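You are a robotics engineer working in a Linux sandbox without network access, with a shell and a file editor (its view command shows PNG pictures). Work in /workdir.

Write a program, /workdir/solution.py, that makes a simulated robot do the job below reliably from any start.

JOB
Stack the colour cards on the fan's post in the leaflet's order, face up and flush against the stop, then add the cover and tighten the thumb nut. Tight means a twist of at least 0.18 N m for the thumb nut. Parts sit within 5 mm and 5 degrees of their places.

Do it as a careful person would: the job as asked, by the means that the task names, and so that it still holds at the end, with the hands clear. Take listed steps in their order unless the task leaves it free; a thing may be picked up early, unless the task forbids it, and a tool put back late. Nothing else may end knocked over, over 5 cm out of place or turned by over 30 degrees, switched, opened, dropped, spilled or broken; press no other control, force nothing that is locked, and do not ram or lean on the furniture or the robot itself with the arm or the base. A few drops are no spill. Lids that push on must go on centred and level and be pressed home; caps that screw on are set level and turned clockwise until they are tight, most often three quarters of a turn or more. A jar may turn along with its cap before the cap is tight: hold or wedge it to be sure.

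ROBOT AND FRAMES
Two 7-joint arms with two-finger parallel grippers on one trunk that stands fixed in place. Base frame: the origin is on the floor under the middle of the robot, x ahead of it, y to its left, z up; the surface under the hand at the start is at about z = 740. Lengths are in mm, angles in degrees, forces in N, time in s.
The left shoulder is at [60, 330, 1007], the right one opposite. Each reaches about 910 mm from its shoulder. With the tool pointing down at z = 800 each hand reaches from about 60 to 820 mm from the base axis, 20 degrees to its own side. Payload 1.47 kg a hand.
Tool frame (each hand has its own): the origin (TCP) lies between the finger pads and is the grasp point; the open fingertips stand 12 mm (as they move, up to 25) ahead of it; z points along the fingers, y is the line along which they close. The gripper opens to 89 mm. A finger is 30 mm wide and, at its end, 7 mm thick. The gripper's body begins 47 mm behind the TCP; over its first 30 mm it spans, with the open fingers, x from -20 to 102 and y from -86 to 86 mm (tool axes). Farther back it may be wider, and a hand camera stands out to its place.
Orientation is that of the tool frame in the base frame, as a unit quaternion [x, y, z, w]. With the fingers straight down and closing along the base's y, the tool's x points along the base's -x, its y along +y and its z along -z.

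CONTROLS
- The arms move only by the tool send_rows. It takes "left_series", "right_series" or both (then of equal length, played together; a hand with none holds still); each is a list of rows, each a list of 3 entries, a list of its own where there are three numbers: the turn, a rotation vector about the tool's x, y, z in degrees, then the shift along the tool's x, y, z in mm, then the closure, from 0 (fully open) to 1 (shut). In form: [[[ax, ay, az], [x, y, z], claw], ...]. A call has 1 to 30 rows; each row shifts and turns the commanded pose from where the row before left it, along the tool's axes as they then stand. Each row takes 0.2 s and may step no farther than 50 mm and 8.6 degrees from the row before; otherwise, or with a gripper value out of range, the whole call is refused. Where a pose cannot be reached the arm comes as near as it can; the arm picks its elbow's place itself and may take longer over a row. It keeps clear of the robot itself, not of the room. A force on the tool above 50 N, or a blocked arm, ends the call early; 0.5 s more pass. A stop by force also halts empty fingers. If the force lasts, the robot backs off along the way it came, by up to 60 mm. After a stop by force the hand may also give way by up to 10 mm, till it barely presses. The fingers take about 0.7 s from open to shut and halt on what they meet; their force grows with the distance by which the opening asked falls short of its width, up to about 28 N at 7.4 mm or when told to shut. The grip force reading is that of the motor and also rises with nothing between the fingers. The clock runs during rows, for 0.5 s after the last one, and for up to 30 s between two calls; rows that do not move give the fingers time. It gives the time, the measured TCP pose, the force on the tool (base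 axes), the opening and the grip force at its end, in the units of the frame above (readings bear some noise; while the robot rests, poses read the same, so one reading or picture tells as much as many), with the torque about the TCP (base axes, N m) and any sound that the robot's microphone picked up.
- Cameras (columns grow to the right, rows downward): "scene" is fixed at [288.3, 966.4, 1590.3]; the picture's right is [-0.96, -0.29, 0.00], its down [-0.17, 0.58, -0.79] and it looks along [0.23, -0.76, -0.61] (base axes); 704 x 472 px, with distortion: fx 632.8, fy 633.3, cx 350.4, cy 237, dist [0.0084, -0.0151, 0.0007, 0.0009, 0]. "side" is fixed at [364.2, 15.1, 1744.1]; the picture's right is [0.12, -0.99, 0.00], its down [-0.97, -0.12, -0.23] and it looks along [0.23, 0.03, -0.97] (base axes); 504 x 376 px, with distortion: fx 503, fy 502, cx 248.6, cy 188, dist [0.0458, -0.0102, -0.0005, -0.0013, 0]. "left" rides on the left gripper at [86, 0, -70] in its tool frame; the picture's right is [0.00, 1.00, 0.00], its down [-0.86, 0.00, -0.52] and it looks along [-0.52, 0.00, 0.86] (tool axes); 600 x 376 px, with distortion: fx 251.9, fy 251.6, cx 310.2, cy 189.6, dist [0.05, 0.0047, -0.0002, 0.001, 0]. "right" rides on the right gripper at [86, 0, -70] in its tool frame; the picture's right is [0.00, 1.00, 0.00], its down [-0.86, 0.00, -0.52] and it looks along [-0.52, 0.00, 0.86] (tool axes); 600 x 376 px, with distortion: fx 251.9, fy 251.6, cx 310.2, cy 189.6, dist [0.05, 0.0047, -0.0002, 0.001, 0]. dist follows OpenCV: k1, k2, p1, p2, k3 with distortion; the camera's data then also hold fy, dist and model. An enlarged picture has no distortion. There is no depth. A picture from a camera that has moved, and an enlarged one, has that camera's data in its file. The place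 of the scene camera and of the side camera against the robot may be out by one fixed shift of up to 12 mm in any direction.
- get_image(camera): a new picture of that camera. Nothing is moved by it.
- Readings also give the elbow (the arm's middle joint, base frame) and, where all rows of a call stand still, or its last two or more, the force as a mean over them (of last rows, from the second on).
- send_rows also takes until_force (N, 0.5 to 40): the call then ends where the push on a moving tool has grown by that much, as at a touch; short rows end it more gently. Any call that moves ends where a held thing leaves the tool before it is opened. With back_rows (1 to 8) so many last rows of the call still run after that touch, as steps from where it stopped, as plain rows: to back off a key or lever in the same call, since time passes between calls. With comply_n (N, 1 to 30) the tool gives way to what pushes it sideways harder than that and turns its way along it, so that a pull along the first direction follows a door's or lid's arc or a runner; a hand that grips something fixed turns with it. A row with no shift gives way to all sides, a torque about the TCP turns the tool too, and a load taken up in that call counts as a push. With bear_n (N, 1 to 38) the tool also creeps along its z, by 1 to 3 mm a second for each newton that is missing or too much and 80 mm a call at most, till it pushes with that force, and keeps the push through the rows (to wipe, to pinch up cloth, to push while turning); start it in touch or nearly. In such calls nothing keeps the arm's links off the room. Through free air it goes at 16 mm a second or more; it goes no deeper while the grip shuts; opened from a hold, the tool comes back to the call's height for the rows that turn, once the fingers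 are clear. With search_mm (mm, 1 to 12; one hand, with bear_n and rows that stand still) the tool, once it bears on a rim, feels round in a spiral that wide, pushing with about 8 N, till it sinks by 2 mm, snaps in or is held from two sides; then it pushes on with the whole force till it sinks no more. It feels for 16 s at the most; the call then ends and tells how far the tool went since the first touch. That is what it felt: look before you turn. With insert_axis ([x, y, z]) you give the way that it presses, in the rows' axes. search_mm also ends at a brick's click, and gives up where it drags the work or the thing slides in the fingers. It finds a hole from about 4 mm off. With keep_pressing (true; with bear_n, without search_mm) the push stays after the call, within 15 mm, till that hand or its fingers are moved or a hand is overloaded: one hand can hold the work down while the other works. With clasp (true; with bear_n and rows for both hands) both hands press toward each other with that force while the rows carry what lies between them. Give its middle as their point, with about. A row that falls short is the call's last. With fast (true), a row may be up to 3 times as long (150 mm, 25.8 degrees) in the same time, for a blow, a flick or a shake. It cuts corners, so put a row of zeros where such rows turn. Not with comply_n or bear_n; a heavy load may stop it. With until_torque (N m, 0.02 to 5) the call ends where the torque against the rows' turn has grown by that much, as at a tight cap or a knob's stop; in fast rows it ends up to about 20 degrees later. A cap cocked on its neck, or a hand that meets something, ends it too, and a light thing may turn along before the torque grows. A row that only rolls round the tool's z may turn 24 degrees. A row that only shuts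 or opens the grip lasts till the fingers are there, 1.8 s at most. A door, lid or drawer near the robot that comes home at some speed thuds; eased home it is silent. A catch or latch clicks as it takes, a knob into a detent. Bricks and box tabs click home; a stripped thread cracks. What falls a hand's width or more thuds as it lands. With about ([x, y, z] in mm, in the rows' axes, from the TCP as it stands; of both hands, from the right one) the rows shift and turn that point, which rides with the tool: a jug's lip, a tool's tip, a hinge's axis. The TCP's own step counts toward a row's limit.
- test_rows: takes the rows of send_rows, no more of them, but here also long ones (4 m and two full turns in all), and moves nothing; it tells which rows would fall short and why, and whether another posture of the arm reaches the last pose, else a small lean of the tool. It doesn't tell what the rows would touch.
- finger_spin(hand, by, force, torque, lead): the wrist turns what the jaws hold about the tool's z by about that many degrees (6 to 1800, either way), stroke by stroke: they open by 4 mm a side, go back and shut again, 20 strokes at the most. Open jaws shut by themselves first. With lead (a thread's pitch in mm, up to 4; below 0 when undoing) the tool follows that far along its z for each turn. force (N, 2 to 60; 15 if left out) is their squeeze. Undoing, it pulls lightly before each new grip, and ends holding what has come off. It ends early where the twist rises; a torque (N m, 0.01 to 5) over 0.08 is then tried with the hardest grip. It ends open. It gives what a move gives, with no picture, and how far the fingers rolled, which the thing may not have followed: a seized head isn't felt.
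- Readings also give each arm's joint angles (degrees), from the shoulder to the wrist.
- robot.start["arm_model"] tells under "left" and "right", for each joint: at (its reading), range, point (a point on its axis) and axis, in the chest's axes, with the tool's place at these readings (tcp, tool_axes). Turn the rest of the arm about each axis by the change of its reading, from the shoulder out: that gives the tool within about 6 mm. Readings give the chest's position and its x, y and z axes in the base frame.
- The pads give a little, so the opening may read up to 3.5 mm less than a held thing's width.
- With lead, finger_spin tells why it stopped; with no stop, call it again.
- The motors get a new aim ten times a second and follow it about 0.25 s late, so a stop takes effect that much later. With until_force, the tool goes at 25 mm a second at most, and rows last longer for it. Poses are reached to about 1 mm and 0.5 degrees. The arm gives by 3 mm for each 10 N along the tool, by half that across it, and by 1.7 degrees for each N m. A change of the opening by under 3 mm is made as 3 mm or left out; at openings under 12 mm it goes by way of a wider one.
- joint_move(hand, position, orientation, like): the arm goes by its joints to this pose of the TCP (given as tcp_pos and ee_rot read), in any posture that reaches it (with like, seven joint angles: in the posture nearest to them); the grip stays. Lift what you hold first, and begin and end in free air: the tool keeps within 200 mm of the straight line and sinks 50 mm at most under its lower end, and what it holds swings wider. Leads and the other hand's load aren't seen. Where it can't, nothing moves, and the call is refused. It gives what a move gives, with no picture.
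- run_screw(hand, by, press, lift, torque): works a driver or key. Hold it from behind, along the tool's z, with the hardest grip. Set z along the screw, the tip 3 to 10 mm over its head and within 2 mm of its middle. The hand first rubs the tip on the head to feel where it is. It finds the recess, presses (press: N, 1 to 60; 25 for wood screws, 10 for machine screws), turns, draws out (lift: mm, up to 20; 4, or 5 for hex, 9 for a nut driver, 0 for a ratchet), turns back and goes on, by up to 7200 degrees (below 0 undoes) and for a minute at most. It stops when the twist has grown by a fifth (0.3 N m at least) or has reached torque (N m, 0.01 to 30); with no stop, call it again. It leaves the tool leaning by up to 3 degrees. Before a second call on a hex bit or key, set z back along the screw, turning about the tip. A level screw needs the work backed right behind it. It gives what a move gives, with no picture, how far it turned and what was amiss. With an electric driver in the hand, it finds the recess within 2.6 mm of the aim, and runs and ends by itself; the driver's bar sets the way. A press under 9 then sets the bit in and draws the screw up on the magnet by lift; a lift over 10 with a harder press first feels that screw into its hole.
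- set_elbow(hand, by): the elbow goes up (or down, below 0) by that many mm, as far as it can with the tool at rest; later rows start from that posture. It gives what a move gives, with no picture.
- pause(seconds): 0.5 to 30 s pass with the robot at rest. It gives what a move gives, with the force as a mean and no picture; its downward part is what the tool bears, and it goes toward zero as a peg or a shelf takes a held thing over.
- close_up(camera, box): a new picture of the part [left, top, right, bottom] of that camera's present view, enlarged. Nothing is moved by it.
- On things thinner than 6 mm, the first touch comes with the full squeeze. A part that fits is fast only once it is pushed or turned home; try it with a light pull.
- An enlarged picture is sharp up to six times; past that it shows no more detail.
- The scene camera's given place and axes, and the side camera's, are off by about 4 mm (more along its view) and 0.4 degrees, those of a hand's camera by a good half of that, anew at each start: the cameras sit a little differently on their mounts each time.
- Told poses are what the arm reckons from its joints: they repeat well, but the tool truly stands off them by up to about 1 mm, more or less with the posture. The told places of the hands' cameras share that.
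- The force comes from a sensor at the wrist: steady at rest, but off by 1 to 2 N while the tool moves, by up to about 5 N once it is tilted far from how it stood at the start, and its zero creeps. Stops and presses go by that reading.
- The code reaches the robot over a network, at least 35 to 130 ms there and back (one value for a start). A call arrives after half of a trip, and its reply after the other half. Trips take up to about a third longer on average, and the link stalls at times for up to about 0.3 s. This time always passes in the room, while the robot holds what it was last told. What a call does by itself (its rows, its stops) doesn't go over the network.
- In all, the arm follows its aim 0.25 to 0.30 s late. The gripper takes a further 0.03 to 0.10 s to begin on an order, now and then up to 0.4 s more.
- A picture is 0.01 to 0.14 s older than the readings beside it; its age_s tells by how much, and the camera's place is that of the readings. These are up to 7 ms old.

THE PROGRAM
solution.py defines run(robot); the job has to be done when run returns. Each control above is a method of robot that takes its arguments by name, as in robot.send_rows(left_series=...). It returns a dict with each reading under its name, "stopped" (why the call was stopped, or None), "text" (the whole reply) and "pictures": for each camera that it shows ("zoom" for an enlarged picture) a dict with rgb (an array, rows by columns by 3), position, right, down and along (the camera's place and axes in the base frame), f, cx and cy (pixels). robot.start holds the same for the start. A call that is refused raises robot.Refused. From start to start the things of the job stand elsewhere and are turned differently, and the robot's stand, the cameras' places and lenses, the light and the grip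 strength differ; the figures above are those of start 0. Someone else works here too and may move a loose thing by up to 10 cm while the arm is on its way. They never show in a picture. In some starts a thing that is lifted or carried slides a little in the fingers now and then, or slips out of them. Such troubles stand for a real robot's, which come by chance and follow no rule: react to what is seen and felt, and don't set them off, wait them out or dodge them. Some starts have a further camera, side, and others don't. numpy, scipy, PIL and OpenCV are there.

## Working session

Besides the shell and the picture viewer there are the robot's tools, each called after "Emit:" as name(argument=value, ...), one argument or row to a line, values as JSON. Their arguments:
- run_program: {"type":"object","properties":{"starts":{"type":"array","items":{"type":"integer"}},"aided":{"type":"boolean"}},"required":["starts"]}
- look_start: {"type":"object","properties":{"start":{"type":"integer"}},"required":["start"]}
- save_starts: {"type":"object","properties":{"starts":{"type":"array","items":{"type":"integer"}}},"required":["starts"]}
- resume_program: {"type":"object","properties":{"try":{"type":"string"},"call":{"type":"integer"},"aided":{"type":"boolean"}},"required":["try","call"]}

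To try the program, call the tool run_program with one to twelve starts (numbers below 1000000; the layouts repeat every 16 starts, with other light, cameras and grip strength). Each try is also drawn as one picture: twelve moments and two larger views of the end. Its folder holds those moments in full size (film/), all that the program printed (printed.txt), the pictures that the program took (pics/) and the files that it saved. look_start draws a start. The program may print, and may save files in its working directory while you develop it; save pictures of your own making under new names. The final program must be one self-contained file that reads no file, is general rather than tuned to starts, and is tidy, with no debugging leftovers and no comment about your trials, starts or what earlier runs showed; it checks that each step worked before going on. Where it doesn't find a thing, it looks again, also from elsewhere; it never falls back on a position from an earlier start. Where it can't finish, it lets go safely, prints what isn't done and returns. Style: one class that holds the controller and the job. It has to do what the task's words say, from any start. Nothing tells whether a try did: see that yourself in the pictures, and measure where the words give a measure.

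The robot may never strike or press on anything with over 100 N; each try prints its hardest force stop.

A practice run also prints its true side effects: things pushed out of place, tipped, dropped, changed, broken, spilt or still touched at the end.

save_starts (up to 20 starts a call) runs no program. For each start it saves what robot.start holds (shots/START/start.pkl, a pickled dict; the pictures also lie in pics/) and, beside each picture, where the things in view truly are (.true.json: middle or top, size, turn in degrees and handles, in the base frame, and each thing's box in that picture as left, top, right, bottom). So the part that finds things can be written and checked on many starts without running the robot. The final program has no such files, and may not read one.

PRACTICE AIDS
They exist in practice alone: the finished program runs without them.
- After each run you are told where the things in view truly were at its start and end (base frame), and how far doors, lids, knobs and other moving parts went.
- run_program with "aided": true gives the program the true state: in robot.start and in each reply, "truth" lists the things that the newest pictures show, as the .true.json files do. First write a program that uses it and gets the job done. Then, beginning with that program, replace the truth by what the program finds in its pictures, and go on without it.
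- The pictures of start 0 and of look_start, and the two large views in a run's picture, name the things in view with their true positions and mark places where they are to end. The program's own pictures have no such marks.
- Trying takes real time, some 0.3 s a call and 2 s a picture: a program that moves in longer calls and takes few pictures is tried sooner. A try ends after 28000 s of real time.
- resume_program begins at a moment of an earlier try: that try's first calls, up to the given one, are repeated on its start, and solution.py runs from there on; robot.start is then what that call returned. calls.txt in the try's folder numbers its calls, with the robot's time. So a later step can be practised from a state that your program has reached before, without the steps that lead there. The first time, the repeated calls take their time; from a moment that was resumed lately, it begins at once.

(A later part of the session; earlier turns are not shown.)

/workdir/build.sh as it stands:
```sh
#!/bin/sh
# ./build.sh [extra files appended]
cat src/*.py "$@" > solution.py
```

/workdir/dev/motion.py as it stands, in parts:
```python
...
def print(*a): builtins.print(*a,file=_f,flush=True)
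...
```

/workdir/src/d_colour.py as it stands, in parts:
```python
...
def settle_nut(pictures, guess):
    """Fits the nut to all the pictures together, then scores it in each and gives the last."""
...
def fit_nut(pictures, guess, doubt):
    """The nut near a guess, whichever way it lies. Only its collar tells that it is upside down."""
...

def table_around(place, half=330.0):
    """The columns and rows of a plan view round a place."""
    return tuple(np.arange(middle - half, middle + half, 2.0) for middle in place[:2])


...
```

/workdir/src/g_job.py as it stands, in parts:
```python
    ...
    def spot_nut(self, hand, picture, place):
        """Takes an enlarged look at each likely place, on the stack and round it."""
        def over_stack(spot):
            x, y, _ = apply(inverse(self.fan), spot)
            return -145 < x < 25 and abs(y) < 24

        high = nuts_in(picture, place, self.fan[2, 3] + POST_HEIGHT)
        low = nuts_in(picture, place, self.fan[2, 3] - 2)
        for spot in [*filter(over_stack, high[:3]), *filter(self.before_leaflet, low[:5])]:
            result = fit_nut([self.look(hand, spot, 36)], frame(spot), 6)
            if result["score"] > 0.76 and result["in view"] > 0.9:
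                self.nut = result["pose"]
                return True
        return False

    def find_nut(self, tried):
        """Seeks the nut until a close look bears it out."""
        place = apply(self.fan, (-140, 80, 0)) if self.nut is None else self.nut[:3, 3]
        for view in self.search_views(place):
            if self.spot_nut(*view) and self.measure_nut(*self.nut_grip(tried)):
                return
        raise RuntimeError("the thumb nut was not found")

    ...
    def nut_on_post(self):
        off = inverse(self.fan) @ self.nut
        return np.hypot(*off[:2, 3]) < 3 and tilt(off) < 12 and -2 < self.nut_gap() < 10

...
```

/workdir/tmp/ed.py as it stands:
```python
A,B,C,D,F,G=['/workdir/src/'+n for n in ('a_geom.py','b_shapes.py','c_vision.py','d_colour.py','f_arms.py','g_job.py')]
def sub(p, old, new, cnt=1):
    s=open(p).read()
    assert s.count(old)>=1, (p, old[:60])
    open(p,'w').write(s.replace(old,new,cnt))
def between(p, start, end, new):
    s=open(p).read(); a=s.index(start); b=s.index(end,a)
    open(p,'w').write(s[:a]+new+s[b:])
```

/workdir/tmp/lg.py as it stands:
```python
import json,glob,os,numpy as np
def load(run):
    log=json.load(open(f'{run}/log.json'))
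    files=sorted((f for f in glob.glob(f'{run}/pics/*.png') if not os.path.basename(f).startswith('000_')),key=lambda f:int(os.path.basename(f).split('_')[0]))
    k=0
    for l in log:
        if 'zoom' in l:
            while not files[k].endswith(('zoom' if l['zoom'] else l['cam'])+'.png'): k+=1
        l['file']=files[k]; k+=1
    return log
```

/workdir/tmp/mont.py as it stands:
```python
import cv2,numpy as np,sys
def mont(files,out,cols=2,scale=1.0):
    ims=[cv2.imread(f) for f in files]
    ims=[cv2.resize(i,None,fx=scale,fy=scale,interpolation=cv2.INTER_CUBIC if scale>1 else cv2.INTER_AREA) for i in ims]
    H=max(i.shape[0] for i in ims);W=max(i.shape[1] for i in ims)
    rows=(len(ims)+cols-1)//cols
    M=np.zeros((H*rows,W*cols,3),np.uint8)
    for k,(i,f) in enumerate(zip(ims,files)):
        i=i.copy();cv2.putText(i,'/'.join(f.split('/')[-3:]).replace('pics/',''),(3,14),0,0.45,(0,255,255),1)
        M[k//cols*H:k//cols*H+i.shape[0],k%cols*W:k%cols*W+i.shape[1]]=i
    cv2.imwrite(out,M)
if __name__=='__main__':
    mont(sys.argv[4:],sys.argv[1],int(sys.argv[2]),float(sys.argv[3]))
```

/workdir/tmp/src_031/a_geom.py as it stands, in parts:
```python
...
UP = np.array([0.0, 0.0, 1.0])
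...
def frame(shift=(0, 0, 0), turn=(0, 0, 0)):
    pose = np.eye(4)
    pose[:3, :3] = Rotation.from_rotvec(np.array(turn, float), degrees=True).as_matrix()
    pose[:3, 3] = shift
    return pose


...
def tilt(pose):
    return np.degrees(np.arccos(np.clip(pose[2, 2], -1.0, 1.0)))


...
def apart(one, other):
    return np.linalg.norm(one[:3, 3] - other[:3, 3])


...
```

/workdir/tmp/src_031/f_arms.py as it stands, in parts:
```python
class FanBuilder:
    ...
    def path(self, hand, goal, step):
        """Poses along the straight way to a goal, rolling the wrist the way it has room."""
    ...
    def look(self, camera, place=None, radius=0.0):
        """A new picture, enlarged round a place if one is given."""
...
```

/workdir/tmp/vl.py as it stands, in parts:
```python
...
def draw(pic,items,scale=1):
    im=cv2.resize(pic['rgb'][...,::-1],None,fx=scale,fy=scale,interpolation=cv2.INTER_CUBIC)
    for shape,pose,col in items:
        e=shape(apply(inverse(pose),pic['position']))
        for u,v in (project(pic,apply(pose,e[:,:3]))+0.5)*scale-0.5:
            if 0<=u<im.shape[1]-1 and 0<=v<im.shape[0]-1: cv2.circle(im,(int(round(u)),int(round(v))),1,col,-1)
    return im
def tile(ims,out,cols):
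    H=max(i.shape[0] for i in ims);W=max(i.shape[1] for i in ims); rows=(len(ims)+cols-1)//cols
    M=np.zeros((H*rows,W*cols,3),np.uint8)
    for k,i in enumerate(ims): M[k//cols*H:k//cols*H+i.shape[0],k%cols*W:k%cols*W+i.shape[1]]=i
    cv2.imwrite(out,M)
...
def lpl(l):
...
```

```bash
cd /workdir && for s in 76 78 84; do echo == $s; grep -B3 -A2 "held thing left" runs/032_start$s/out.txt | cut -c1-260; done; echo == 89;  sed -n '/^ *start_nut \[/,$p' runs/032_start89/out.txt | cut -c1-200 | head -50; echo; sed -n '/find_nut \[1\]/,/find_nut -> /p' runs/032_start76/out.txt | cut -c1-150
```

```text
== 76
 nut_grip[0] -> [left <393.0 -20.5 779.5 h89.8 t180.0>]
 take_nut[left <393.0 -20.5 779.5 h89.8 t180.0>] -> <0.6 0.2 19.1 h149.6 t179.8>
 start_nut [left <0.6 0.2 19.1 h149.6 t179.8>] t=444
  ! 446.0 left at <531.3 38.2 853.2 h89.8 t179.8> aim <530.4 37.5 852.6 h89.8 t180.0> op 3.1 F [0.2, 0.2, -0.1] stopped in row 4 (left hand): the held thing left the tool; the commanded pose is now the measured one [] J 
  nut_in_hand[left <0.6 0.2 19.1 h149.6 t179.8>] -> None
 start_nut -> False nut<393.0 -20.5 760.3 h-60.1 t0.1> gap -44.8
== 78
 nut_grip[1] -> [left <537.4 26.7 779.3 h90.1 t180.0>]
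 take_nut[left <537.4 26.7 779.3 h90.1 t180.0>] -> <0.4 -0.1 18.6 h30.0 t179.2>
 start_nut [left <0.4 -0.1 18.6 h30.0 t179.2>] t=495
  ! 496.5 left at <616.8 34.4 853.4 h90.0 t179.8> aim <631.5 36.9 852.6 h90.1 t180.0> op 3.1 F [0.9, -0.4, 0.5] stopped in row 3 (left hand): the held thing left the tool; the commanded pose is now the measured one [] J 
  nut_in_hand[left <0.4 -0.1 18.6 h30.0 t179.2>] -> None
 start_nut -> False nut<537.4 26.7 760.1 h60.0 t0.7> gap -45.0
== 84
 nut_grip[0] -> [left <564.2 -77.7 779.4 h74.8 t180.0>]
 take_nut[left <564.2 -77.7 779.4 h74.8 t180.0>] -> <0.5 0.2 19.4 h-105.1 t179.5>
 start_nut [left <0.5 0.2 19.4 h-105.1 t179.5>] t=443
  ! 444.3 left at <615.3 10.0 852.4 h86.2 t180.0> aim <631.0 36.8 852.8 h89.8 t180.0> op 3.2 F [0.2, 0.6, -0.3] stopped in row 4 (left hand): the held thing left the tool; the commanded pose is now the measured one [] J 
  nut_in_hand[left <0.5 0.2 19.4 h-105.1 t179.5>] -> None
 start_nut -> False nut<564.2 -77.7 760.1 h179.8 t0.5> gap -45.2
== 89
 start_nut [left <-0.8 -0.0 20.1 h119.6 t179.8>] t=456
   #79 left zoom
   .best_fit -> fit<583.1 37.4 826.4 h-30.1 t0.5> s0.86 [1.   0.85 0.   0.  ] v0.72
  nut_in_hand[left <-0.8 -0.0 20.1 h119.6 t179.8>] -> <-1.2 0.8 20.1 h119.6 t179.7>
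   #80 left zoom
   .best_fit -> fit<582.3 80.0 760.7 h89.6 t0.0> s0.96 [0.94 1.   0.   0.  ] v1.00
  sight_post[left] -> True fan<582.3 80.0 760.6 h89.6 t0.0>
 start_nut -> True nut<581.3 79.6 810.6 h-102.2 t0.4> gap 5.5
fetch_nut -> None
@@ fetch_nut calls=340
square_stack [] t=466
 pinch[-50 -0.5 43] -> 43.2
 pinch[-124 3.5 44] -> 47.2
square_stack -> None
@@ square_stack calls=360
tighten_nut [] t=497
  #81 right zoom
  .best_fit -> fit<580.3 81.1 810.0 h-102.2 t0.4> s0.90 [0.94 0.8  0.   0.  ] v1.00
 centre_on_nut[right] -> True nut<580.3 81.1 810.0 h-102.2 t0.4> gap 4.9
 spin 565.1 None 1120.0 7 [579.9, 79.5, 825.7] [-0.1, 0.5, -0.7]
  #82 right zoom
  .best_fit -> fit<579.9 81.2 807.3 h-102.2 t0.1> s0.91 [0.96 0.75 0.   0.  ] v1.00
 centre_on_nut[right] -> True nut<579.9 81.2 807.3 h-102.2 t0.1> gap 2.2
 spin 631.1 None 900.0 6 [579.3, 80.9, 823.9] [-0.4, 0.1, -0.3]
  #83 right zoom
  .best_fit -> fit<579.3 82.0 805.2 h-102.2 t0.5> s0.96 [1.   0.84 0.   0.  ] v1.00
 centre_on_nut[right] -> False nut<579.3 82.0 805.2 h-102.2 t0.5> gap 0.1
tighten_nut -> False
fetch_nut [] t=634
 find_nut [0] t=634
  #84 left
   #85 left zoom
   .fit_nut -> fit<581.7 80.7 803.7 h120.1 t0.3> s0.92 [0.99 0.65 0.   0.  ] v1.00
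  spot_nut[left pic [579.26 132.03]] -> True
  nut_grip[0] -> [left <581.7 80.7 822.9 h89.6 t180.0>]
   #86 left zoom
   #87 left zoom
   .fit_nut -> fit<581.3 80.6 804.6 h120.0 t0.5> s0.95 [0.97 0.9  0.   0.  ] v1.00
  measure_nut[left <581.7 80.7 822.9 h89.6 t180.0>] -> True nut<581.3 80.6 804.6 h120.0 t0.5> gap -0.5
 find_nut -> None nut<581.3 80.6 804.6 h120.0 t0.5> gap -0.5
fetch_nut -> None
@@ fetch_nut calls=388
square_stack [] t=654
 pinch[-50 -0.5 43] -> 42.9
 pinch[-124 3.5 44] -> 47.2
square_stack -> None
@@ square_stack calls=403
tighten_nut [] t=683
  #88 right zoom
  .best_fit -> fit<580.3 81.3 804.9 h120.0 t0.0> s0.92 [0.93 0.9  0.   0.  ] v1.00

 find_nut [1] t=446
  #78 left
   #79 left zoom
   .fit_nut -> fit<545.8 35.9 807.4 h122.2 t38.0> s0.71 [0.77 0.48 0.   0.  ] v1.00
   #80 left zoom
   .fit_nut -> fit<583.0 18.2 752.3 h99.1 t80.8> s0.58 [0.58 0.45 0.63 0.  ] v1.00
   #81 left zoom
   .fit_nut -> fit<571.8 23.5 762.0 h-85.7 t158.2> s0.50 [0.5  0.46 0.54 0.  ] v1.00
   #82 left zoom
   .fit_nut -> fit<220.2 135.4 760.3 h89.9 t121.0> s0.49 [0.64 0.   0.44 0.  ] v0.63
   #83 left zoom
   .fit_nut -> fit<274.5 92.8 761.5 h-29.6 t55.5> s0.39 [0.35 0.26 0.83 0.  ] v1.00
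   #84 left zoom
   .fit_nut -> fit<650.2 -146.7 761.6 h1.5 t48.9> s0.64 [0.75 0.   0.42 0.  ] v1.00
  spot_nut[left pic [393.    29.46]] -> False
  #85 left
   #86 left zoom
   .fit_nut -> fit<545.3 11.6 760.1 h-176.0 t65.2> s0.70 [0.67 0.   0.74 0.  ] v1.00
  spot_nut[left pic [530.47  90.18]] -> False
  #87 right
   #88 right zoom
   .fit_nut -> fit<709.0 -50.4 762.6 h-90.2 t122.3> s0.55 [0.59 0.   0.47 0.  ] v1.00
  spot_nut[right pic [ 530.47 -129.82]] -> False
  #89 left
   #90 left zoom
   .fit_nut -> fit<534.2 78.5 754.4 h-9.7 t38.3> s0.55 [0.45 0.   0.92 0.  ] v1.00
   #91 left zoom
   .fit_nut -> fit<506.5 108.3 757.1 h0.2 t48.3> s0.65 [0.78 0.   0.42 0.  ] v1.00
   #92 left zoom
   .fit_nut -> fit<617.6 337.3 755.5 h-0.3 t82.0> s0.52 [0.58 0.   0.42 0.  ] v1.00
   #93 left zoom
   .fit_nut -> fit<648.4 82.9 765.1 h162.1 t45.2> s0.70 [0.83 0.   0.46 0.  ] v1.00
  spot_nut[left pic [530.47 300.18]] -> False
  #94 left
   #95 left zoom
   .fit_nut -> fit<521.9 87.0 804.5 h56.2 t33.0> s0.30 [0.23 0.35 1.   0.  ] v1.00
   #96 left zoom
   .fit_nut -> fit<546.3 35.5 805.6 h-42.8 t51.2> s0.62 [0.68 0.3  1.   0.  ] v1.00
   #97 left zoom
   .fit_nut -> fit<570.5 7.6 757.6 h116.6 t61.1> s0.56 [0.47 0.   0.88 0.  ] v1.00
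   #98 left zoom
   .fit_nut -> fit<553.2 76.8 755.0 h-22.1 t63.9> s0.26 [0.24 0.   0.83 0.  ] v1.00
   #99 left zoom
   .fit_nut -> fit<637.0 -36.7 755.7 h-166.3 t54.9> s0.61 [0.81 0.   0.16 0.  ] v1.00
   #100 left zoom
   .fit_nut -> fit<274.0 136.4 759.0 h-3.8 t66.8> s0.44 [0.35 0.   0.83 0.  ] v1.00
   #101 left zoom
   .fit_nut -> fit<546.3 -148.0 759.7 h180.0 t42.5> s0.61 [0.86 0.   0.19 0.  ] v0.89
  spot_nut[left pic [400.47  90.18]] -> False
  #102 left
   #103 left zoom
   .fit_nut -> fit<544.5 37.4 807.4 h-95.8 t30.3> s0.62 [0.78 0.08 0.   0.  ] v1.00
   #104 left zoom
   .fit_nut -> fit<561.1 57.6 759.8 h58.3 t35.2> s0.50 [0.52 0.44 0.   0.  ] v1.00
   #105 left zoom
   .fit_nut -> fit<545.8 110.7 756.9 h-4.2 t92.7> s0.33 [0.31 0.18 1.   0.  ] v1.00
   #106 left zoom
   .fit_nut -> fit<520.5 47.1 760.4 h-89.4 t66.6> s0.81 [0.84 0.   0.74 0.  ] v1.00
  spot_nut[left pic [393.    29.46]] -> True
  nut_grip[1] -> [left <520.5 54.1 778.6 h90.7 t180.0>]
   #107 left zoom
   #108 left zoom
   .fit_nut -> fit<520.8 48.1 757.9 h179.7 t60.6> s0.32 [0.36 0.26 0.   0.  ] v1.00
  measure_nut[left <520.5 54.1 778.6 h90.7 t180.0>] -> False nut<520.5 47.1 760.4 h-89.4 t66.6> gap -44.7
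  #109 left
   #110 left zoom
   .fit_nut -> fit<546.6 46.0 754.5 h-83.3 t92.7> s0.74 [0.72 0.   0.8  0.  ] v1.00
   #111 left zoom
   .fit_nut -> fit<568.5 39.2 757.9 h21.9 t28.6> s0.19 [0.25 0.   0.   0.  ] v1.00
   #112 left zoom
   .fit_nut -> fit<528.7 99.8 759.9 h157.4 t92.9> s0.29 [0.23 0.36 0.36 0.  ] v1.00
  spot_nut[left pic [530.47  90.18]] -> False
  #113 right
   #114 right zoom
   .fit_nut -> fit<550.7 69.6 804.4 h-176.2 t43.0> s0.49 [0.43 0.   0.61 0.  ] v1.00
   #115 right zoom
   .fit_nut -> fit<718.1 -134.9 765.9 h-90.5 t123.2> s0.75 [0.81 0.   0.63 0.  ] v1.00
   #116 right zoom
   .fit_nut -> fit<545.2 82.6 761.8 h5.5 t46.5> s0.62 [0.57 0.   0.72 0.  ] v1.00
   #117 right zoom
   .fit_nut -> fit<717.2 -207.8 765.4 h-90.6 t58.8> s0.69 [0.8  0.   0.47 0.  ] v1.00
   #118 right zoom
   .fit_nut -> fit<533.1 -51.5 756.7 h0.6 t60.7> s0.65 [0.67 0.   0.62 0.  ] v1.00
  spot_nut[right pic [ 530.47 -129.82]] -> False
  #119 left
   #120 left zoom
   .fit_nut -> fit<616.0 537.7 756.6 h138.1 t48.6> s0.34 [0.34 0.   0.34 0.  ] v1.00
   #121 left zoom
   .fit_nut -> fit<384.0 519.7 756.7 h130.0 t71.5> s0.46 [0.61 0.   0.   0.  ] v0.82
   #122 left zoom
   .fit_nut -> fit<761.2 269.5 760.2 h-69.3 t52.1> s0.14 [0.11 0.   0.2  0.  ] v1.00
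   #123 left zoom
   .fit_nut -> fit<784.3 519.9 760.2 h122.3 t37.0> s0.11 [0.19 0.   0.01 0.  ] v0.47
   #124 left zoom
   .fit_nut -> fit<275.7 404.2 757.2 h-150.8 t35.4> s0.56 [0.48 0.   0.89 0.  ] v1.00
  spot_nut[left pic [530.47 300.18]] -> False
  #125 left
   #126 left zoom
   .fit_nut -> fit<544.4 37.7 806.3 h-83.2 t90.2> s0.92 [0.96 0.65 0.99 0.  ] v1.00
  spot_nut[left pic [400.47  90.18]] -> True
  nut_grip[1] -> [left <551.4 38.5 824.6 h6.8 t180.0>]
   #127 left zoom
   #128 left zoom
   .fit_nut -> fit<544.3 36.4 807.7 h-83.1 t90.5> s0.92 [0.92 0.41 0.5  0.  ] v1.00
  measure_nut[left <551.4 38.5 824.6 h6.8 t180.0>] -> True nut<544.3 36.4 807.7 h-83.1 t90.5> gap 2.6
 find_nut -> None nut<544.3 36.4 807.7 h-83.1 t90.5> gap 2.6
```

```bash
cd /workdir && cat > tmp/nz.py <<'EOF'
import sys; sys.path.insert(0,'/workdir/tmp')
from vl import *
L=load('/workdir/runs/032_start76')
P=frame((544.3,36.4,807.7),UP*-83.1)@frame(turn=(-90.5,0,0))
ims=[]
for i in (79,96,103,126):
    p=lpl(L[i])
    rs=[settle_nut([p],frame((544.3,36.4,807.7),UP*y)@frame(turn=(90,0,0))) for y in (-83.1,96.9)]
    r=max(rs,key=lambda r:r['score']); print(i,[q['score'] for q in rs],r['support'],r['pose'][:3,3],r['pose'][:3,2])
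    ims.append(draw(p,[(nut_edges,r['pose'],(0,255,0))],1))
tile(ims,'tmp/four.png',2)
EOF
python3 tmp/nz.py
```

```text
79 [np.float64(0.7802044692415132), np.float64(0.8952801461066793)] [0.87 0.84 0.97 0.  ] [544.96  36.12 808.16] [0.99 0.12 0.  ]
96 [np.float64(0.6902558600033974), np.float64(0.9290104067591989)] [0.91 0.9  0.97 0.  ] [544.8   36.38 808.32] [ 0.99  0.12 -0.  ]
103 [np.float64(0.8791681950932577), np.float64(0.9151210061959334)] [0.96 0.76 0.92 0.  ] [543.75  37.21 807.72] [ 0.99  0.12 -0.  ]
126 [np.float64(0.8538591565656803), np.float64(0.910690235784496)] [0.94 0.64 1.   0.  ] [544.02  37.62 807.07] [ 0.99  0.12 -0.  ]
```

View /workdir/tmp/four.png

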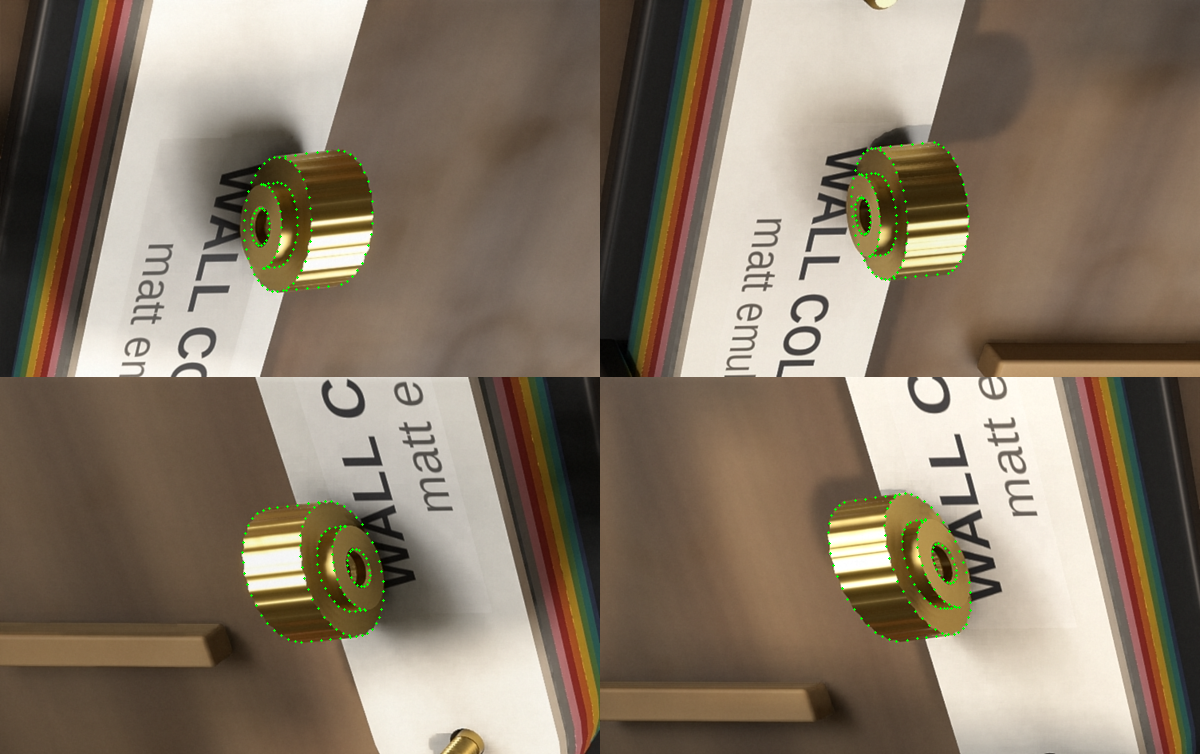

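```bash
cd /workdir && cat > tmp/nz2.py <<'EOF'
import sys,re; sys.path.insert(0,'/workdir/tmp')
from vl import *
from multiprocessing import Pool
cases=[]
for r in sorted(glob.glob('/workdir/runs/03[12]_*')+glob.glob('/workdir/runs/028_*')):
    L=load(r); T_=open(r+'/out.txt').read().split('\n')
    for n,l in enumerate(T_):
        m=re.search(r'measure_nut.*True nut<(\S+) (\S+) (\S+) h(\S+) t([\d.]+)',l)
        if not m: continue
        x,y,z,h,t=map(float,m.groups())
        k=[j for j in range(n,max(n-12,0),-1) if 'spot_nut' in T_[j] and 'True' in T_[j]]
        if not k: continue
        i=int(re.search(r'#(\d+)',T_[k[0]-2]).group(1))
        cases.append((r,i,(x,y,z),t))
cases=[c for c in cases if c[3]>10]+[c for c in cases if c[3]<=10][:6]
cases+=[('/workdir/runs/032_start76',i,(544.3,36.4,807.7),90.5) for i in (79,96,103)]
def go(a):
    n,(r,i,pos,t)=a; rng=np.random.default_rng(n)
    p=lpl(load(r)[i]); ang=rng.uniform(0,6.28)
    g=frame(np.add(pos,(8*np.cos(ang),8*np.sin(ang),-3)))
    t0=time.time(); a=fit_nut([p],g,6); t1=time.time(); b=fit_nut([p],a['pose'],3)
    return '%s %d t%.0f | s%.2f t%.0f d%.1f | s%.2f t%.0f d%.1f | %.1fs'%(r[-11:],i,t,a['score'],tilt(a['pose']),apart(a['pose'],frame(pos)),b['score'],tilt(b['pose']),apart(b['pose'],frame(pos)),t1-t0)
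print(len(cases))
with Pool(2) as P:
    for s in P.imap(go,enumerate(cases)): print(s,flush=True)
EOF
time OMP_NUM_THREADS=1 OPENBLAS_NUM_THREADS=1 python3 tmp/nz2.py
```

```text
32
028_start49 85 t90 | s0.92 t90 d0.9 | s0.98 t90 d2.1 | 2.4s
028_start49 89 t90 | s0.94 t90 d1.6 | s0.94 t90 d2.3 | 2.3s
028_start49 93 t90 | s0.91 t90 d2.0 | s0.91 t90 d2.0 | 2.3s
028_start49 98 t90 | s0.93 t90 d2.0 | s0.93 t90 d2.2 | 2.4s
028_start50 95 t180 | s0.90 t179 d1.5 | s0.92 t179 d0.4 | 2.2s
028_start50 100 t90 | s0.88 t90 d0.8 | s0.88 t90 d0.8 | 2.2s
028_start51 84 t32 | s0.96 t32 d2.7 | s0.97 t32 d3.9 | 2.1s
028_start51 94 t180 | s0.93 t180 d0.5 | s0.93 t180 d0.5 | 2.1s
028_start51 99 t90 | s0.90 t89 d1.6 | s0.91 t89 d0.9 | 2.1s
028_start53 84 t180 | s0.88 t180 d0.3 | s0.89 t180 d0.2 | 2.0s
028_start53 96 t90 | s0.83 t91 d0.9 | s0.82 t91 d1.7 | 2.1s
028_start60 91 t90 | s0.96 t90 d0.9 | s0.96 t90 d0.9 | 2.1s
028_start62 118 t90 | s0.93 t90 d1.0 | s0.92 t90 d1.0 | 2.1s
031_start67 73 t31 | s0.96 t33 d1.8 | s0.96 t33 d2.6 | 2.2s
32_start110 76 t90 | s0.97 t90 d1.9 | s0.97 t90 d2.2 | 2.3s
032_start76 126 t90 | s0.93 t90 d1.3 | s0.92 t90 d1.8 | 2.4s
032_start78 76 t90 | s0.98 t90 d2.0 | s0.98 t90 d2.0 | 2.5s
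032_start78 86 t180 | s0.93 t180 d1.2 | s0.95 t180 d1.8 | 2.4s
032_start78 86 t180 | s0.94 t180 d2.1 | s0.95 t180 d2.4 | 2.3s
032_start78 93 t90 | s0.46 t96 d10.6 | s0.90 t90 d1.1 | 2.4s
032_start83 76 t32 | s0.95 t33 d2.9 | s0.95 t33 d2.5 | 2.3s
032_start84 80 t10 | s0.97 t10 d1.8 | s0.97 t10 d1.0 | 2.3s
032_start94 81 t91 | s0.92 t90 d0.7 | s0.91 t90 d0.8 | 2.3s
028_start48 81 t1 | s0.93 t1 d2.8 | s0.96 t8 d1.5 | 2.3s
028_start49 81 t0 | s0.89 t0 d0.9 | s0.89 t0 d0.9 | 2.4s
028_start49 104 t1 | s0.95 t1 d2.0 | s0.96 t0 d0.3 | 2.3s
028_start50 88 t1 | s0.93 t13 d3.1 | s0.94 t13 d2.8 | 2.5s
028_start50 88 t1 | s0.95 t11 d2.9 | s0.94 t11 d2.9 | 2.5s
028_start50 104 t0 | s0.97 t0 d1.5 | s0.97 t0 d1.3 | 2.4s
032_start76 79 t90 | s0.72 t39 d2.8 | s0.91 t90 d0.9 | 2.5s
032_start76 96 t90 | s0.63 t51 d3.1 | s0.92 t90 d1.0 | 2.4s
032_start76 103 t90 | s0.64 t30 d1.5 | s0.92 t90 d1.0 | 2.4s
real	1m14.238s
user	2m26.038s
sys	0m0.189s
```

```bash
cd /workdir && cp -r src tmp/src_032 && cat > tmp/e5.py <<'EOF'
import sys; sys.path.insert(0,'/workdir/tmp')
from ed import *
sub(D,'def table_around','''def seek_nut(picture, place):
    """The nut about a rough place; a doubtful fit is sought anew from where it has ended."""
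    result = fit_nut([picture], frame(place), 6)
    return fit_nut([picture], result["pose"], 3) if 0.4 < result["score"] < 0.85 else result


def table_around''')
between(G,'        for spot in [*filter(over_stack','    def find_nut','''        best = 0.0
        for spot in [*filter(over_stack, high[:3]), *filter(self.before_leaflet, low[:5])]:
            result = seek_nut(self.look(hand, spot, 36), spot)
            if result["score"] > max(best, 0.76) and result["in view"] > 0.9:
                self.nut, best = result["pose"], result["score"]
            if best > 0.85:
                break
        return best > 0

''')
sub(G,'return np.hypot(*off[:2, 3]) < 3 and tilt(off) < 12','return np.hypot(*off[:2, 3]) < 5 and tilt(off) < 12')
EOF
python3 tmp/e5.py && cat dev/fault.py
```

```text
# ---- practice only: drops things on purpose to exercise the recovery ----
_rng = [None]; _done = set()
P_CARD, P_NUT = 0.3, 0.8
_play = FanBuilder.play
def _play2(self, hand, poses, **options):
    if _rng[0] is None: _rng[0] = np.random.default_rng(int(abs(sum(self.start['left_tcp_pos']) * 100 + self.start['pictures']['left']['rgb'].sum())) % 100000)
    rng = _rng[0]
    names = [f.name for f in traceback.extract_stack()]
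    if 'travel' in names and ('thread' in names or 'start_nut' in names) and 'find_fan' not in names and len(poses) > 1 and self.stacked not in _done \
            and np.linalg.norm(poses[-1][:2, 3] - self.aim[hand][:2, 3]) > 30 and (self.holds(hand, 40) or self.holds(hand, 26)):
        _done.add(self.stacked)
        if rng.random() < (P_CARD if self.stacked < 9 else P_NUT):
            k = int(rng.integers(1, len(poses) + 1)); rows = []
            wide = float(1 - (self.opening(hand) + 8) / FULL_OPENING)
            for i, pose in enumerate(poses[:k]):
                change = inverse(self.aim[hand]) @ pose
                rows.append([turn_of(change).tolist(), change[:3, 3].tolist(), wide if i >= k - 2 else self.claw[hand]]); self.aim[hand] = pose
            self.note(hand, self.robot.send_rows(**{hand + '_series': rows[:30]}))
            _play(self, hand, [self.aim[hand]] * 3)
            self.robot.get_image(camera='scene')
            _p('** DROP %d at %d/%d %s' % (self.stacked, k, len(poses), _s(self.pose(hand))) + _tr((_NAMES + ['nut'])[self.stacked]))
            return False
    return _play(self, hand, poses, **options)
FanBuilder.play = _play2
```

```bash
cd /workdir && sed -i 's/^P_CARD, P_NUT = .*/P_CARD, P_NUT = 0.2, 1.0/' dev/fault.py && ./build.sh dev/debug.py dev/fault.py && python3 -c "import solution" && rm -f out.txt elbows.txt
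```

```text
(no output)
```

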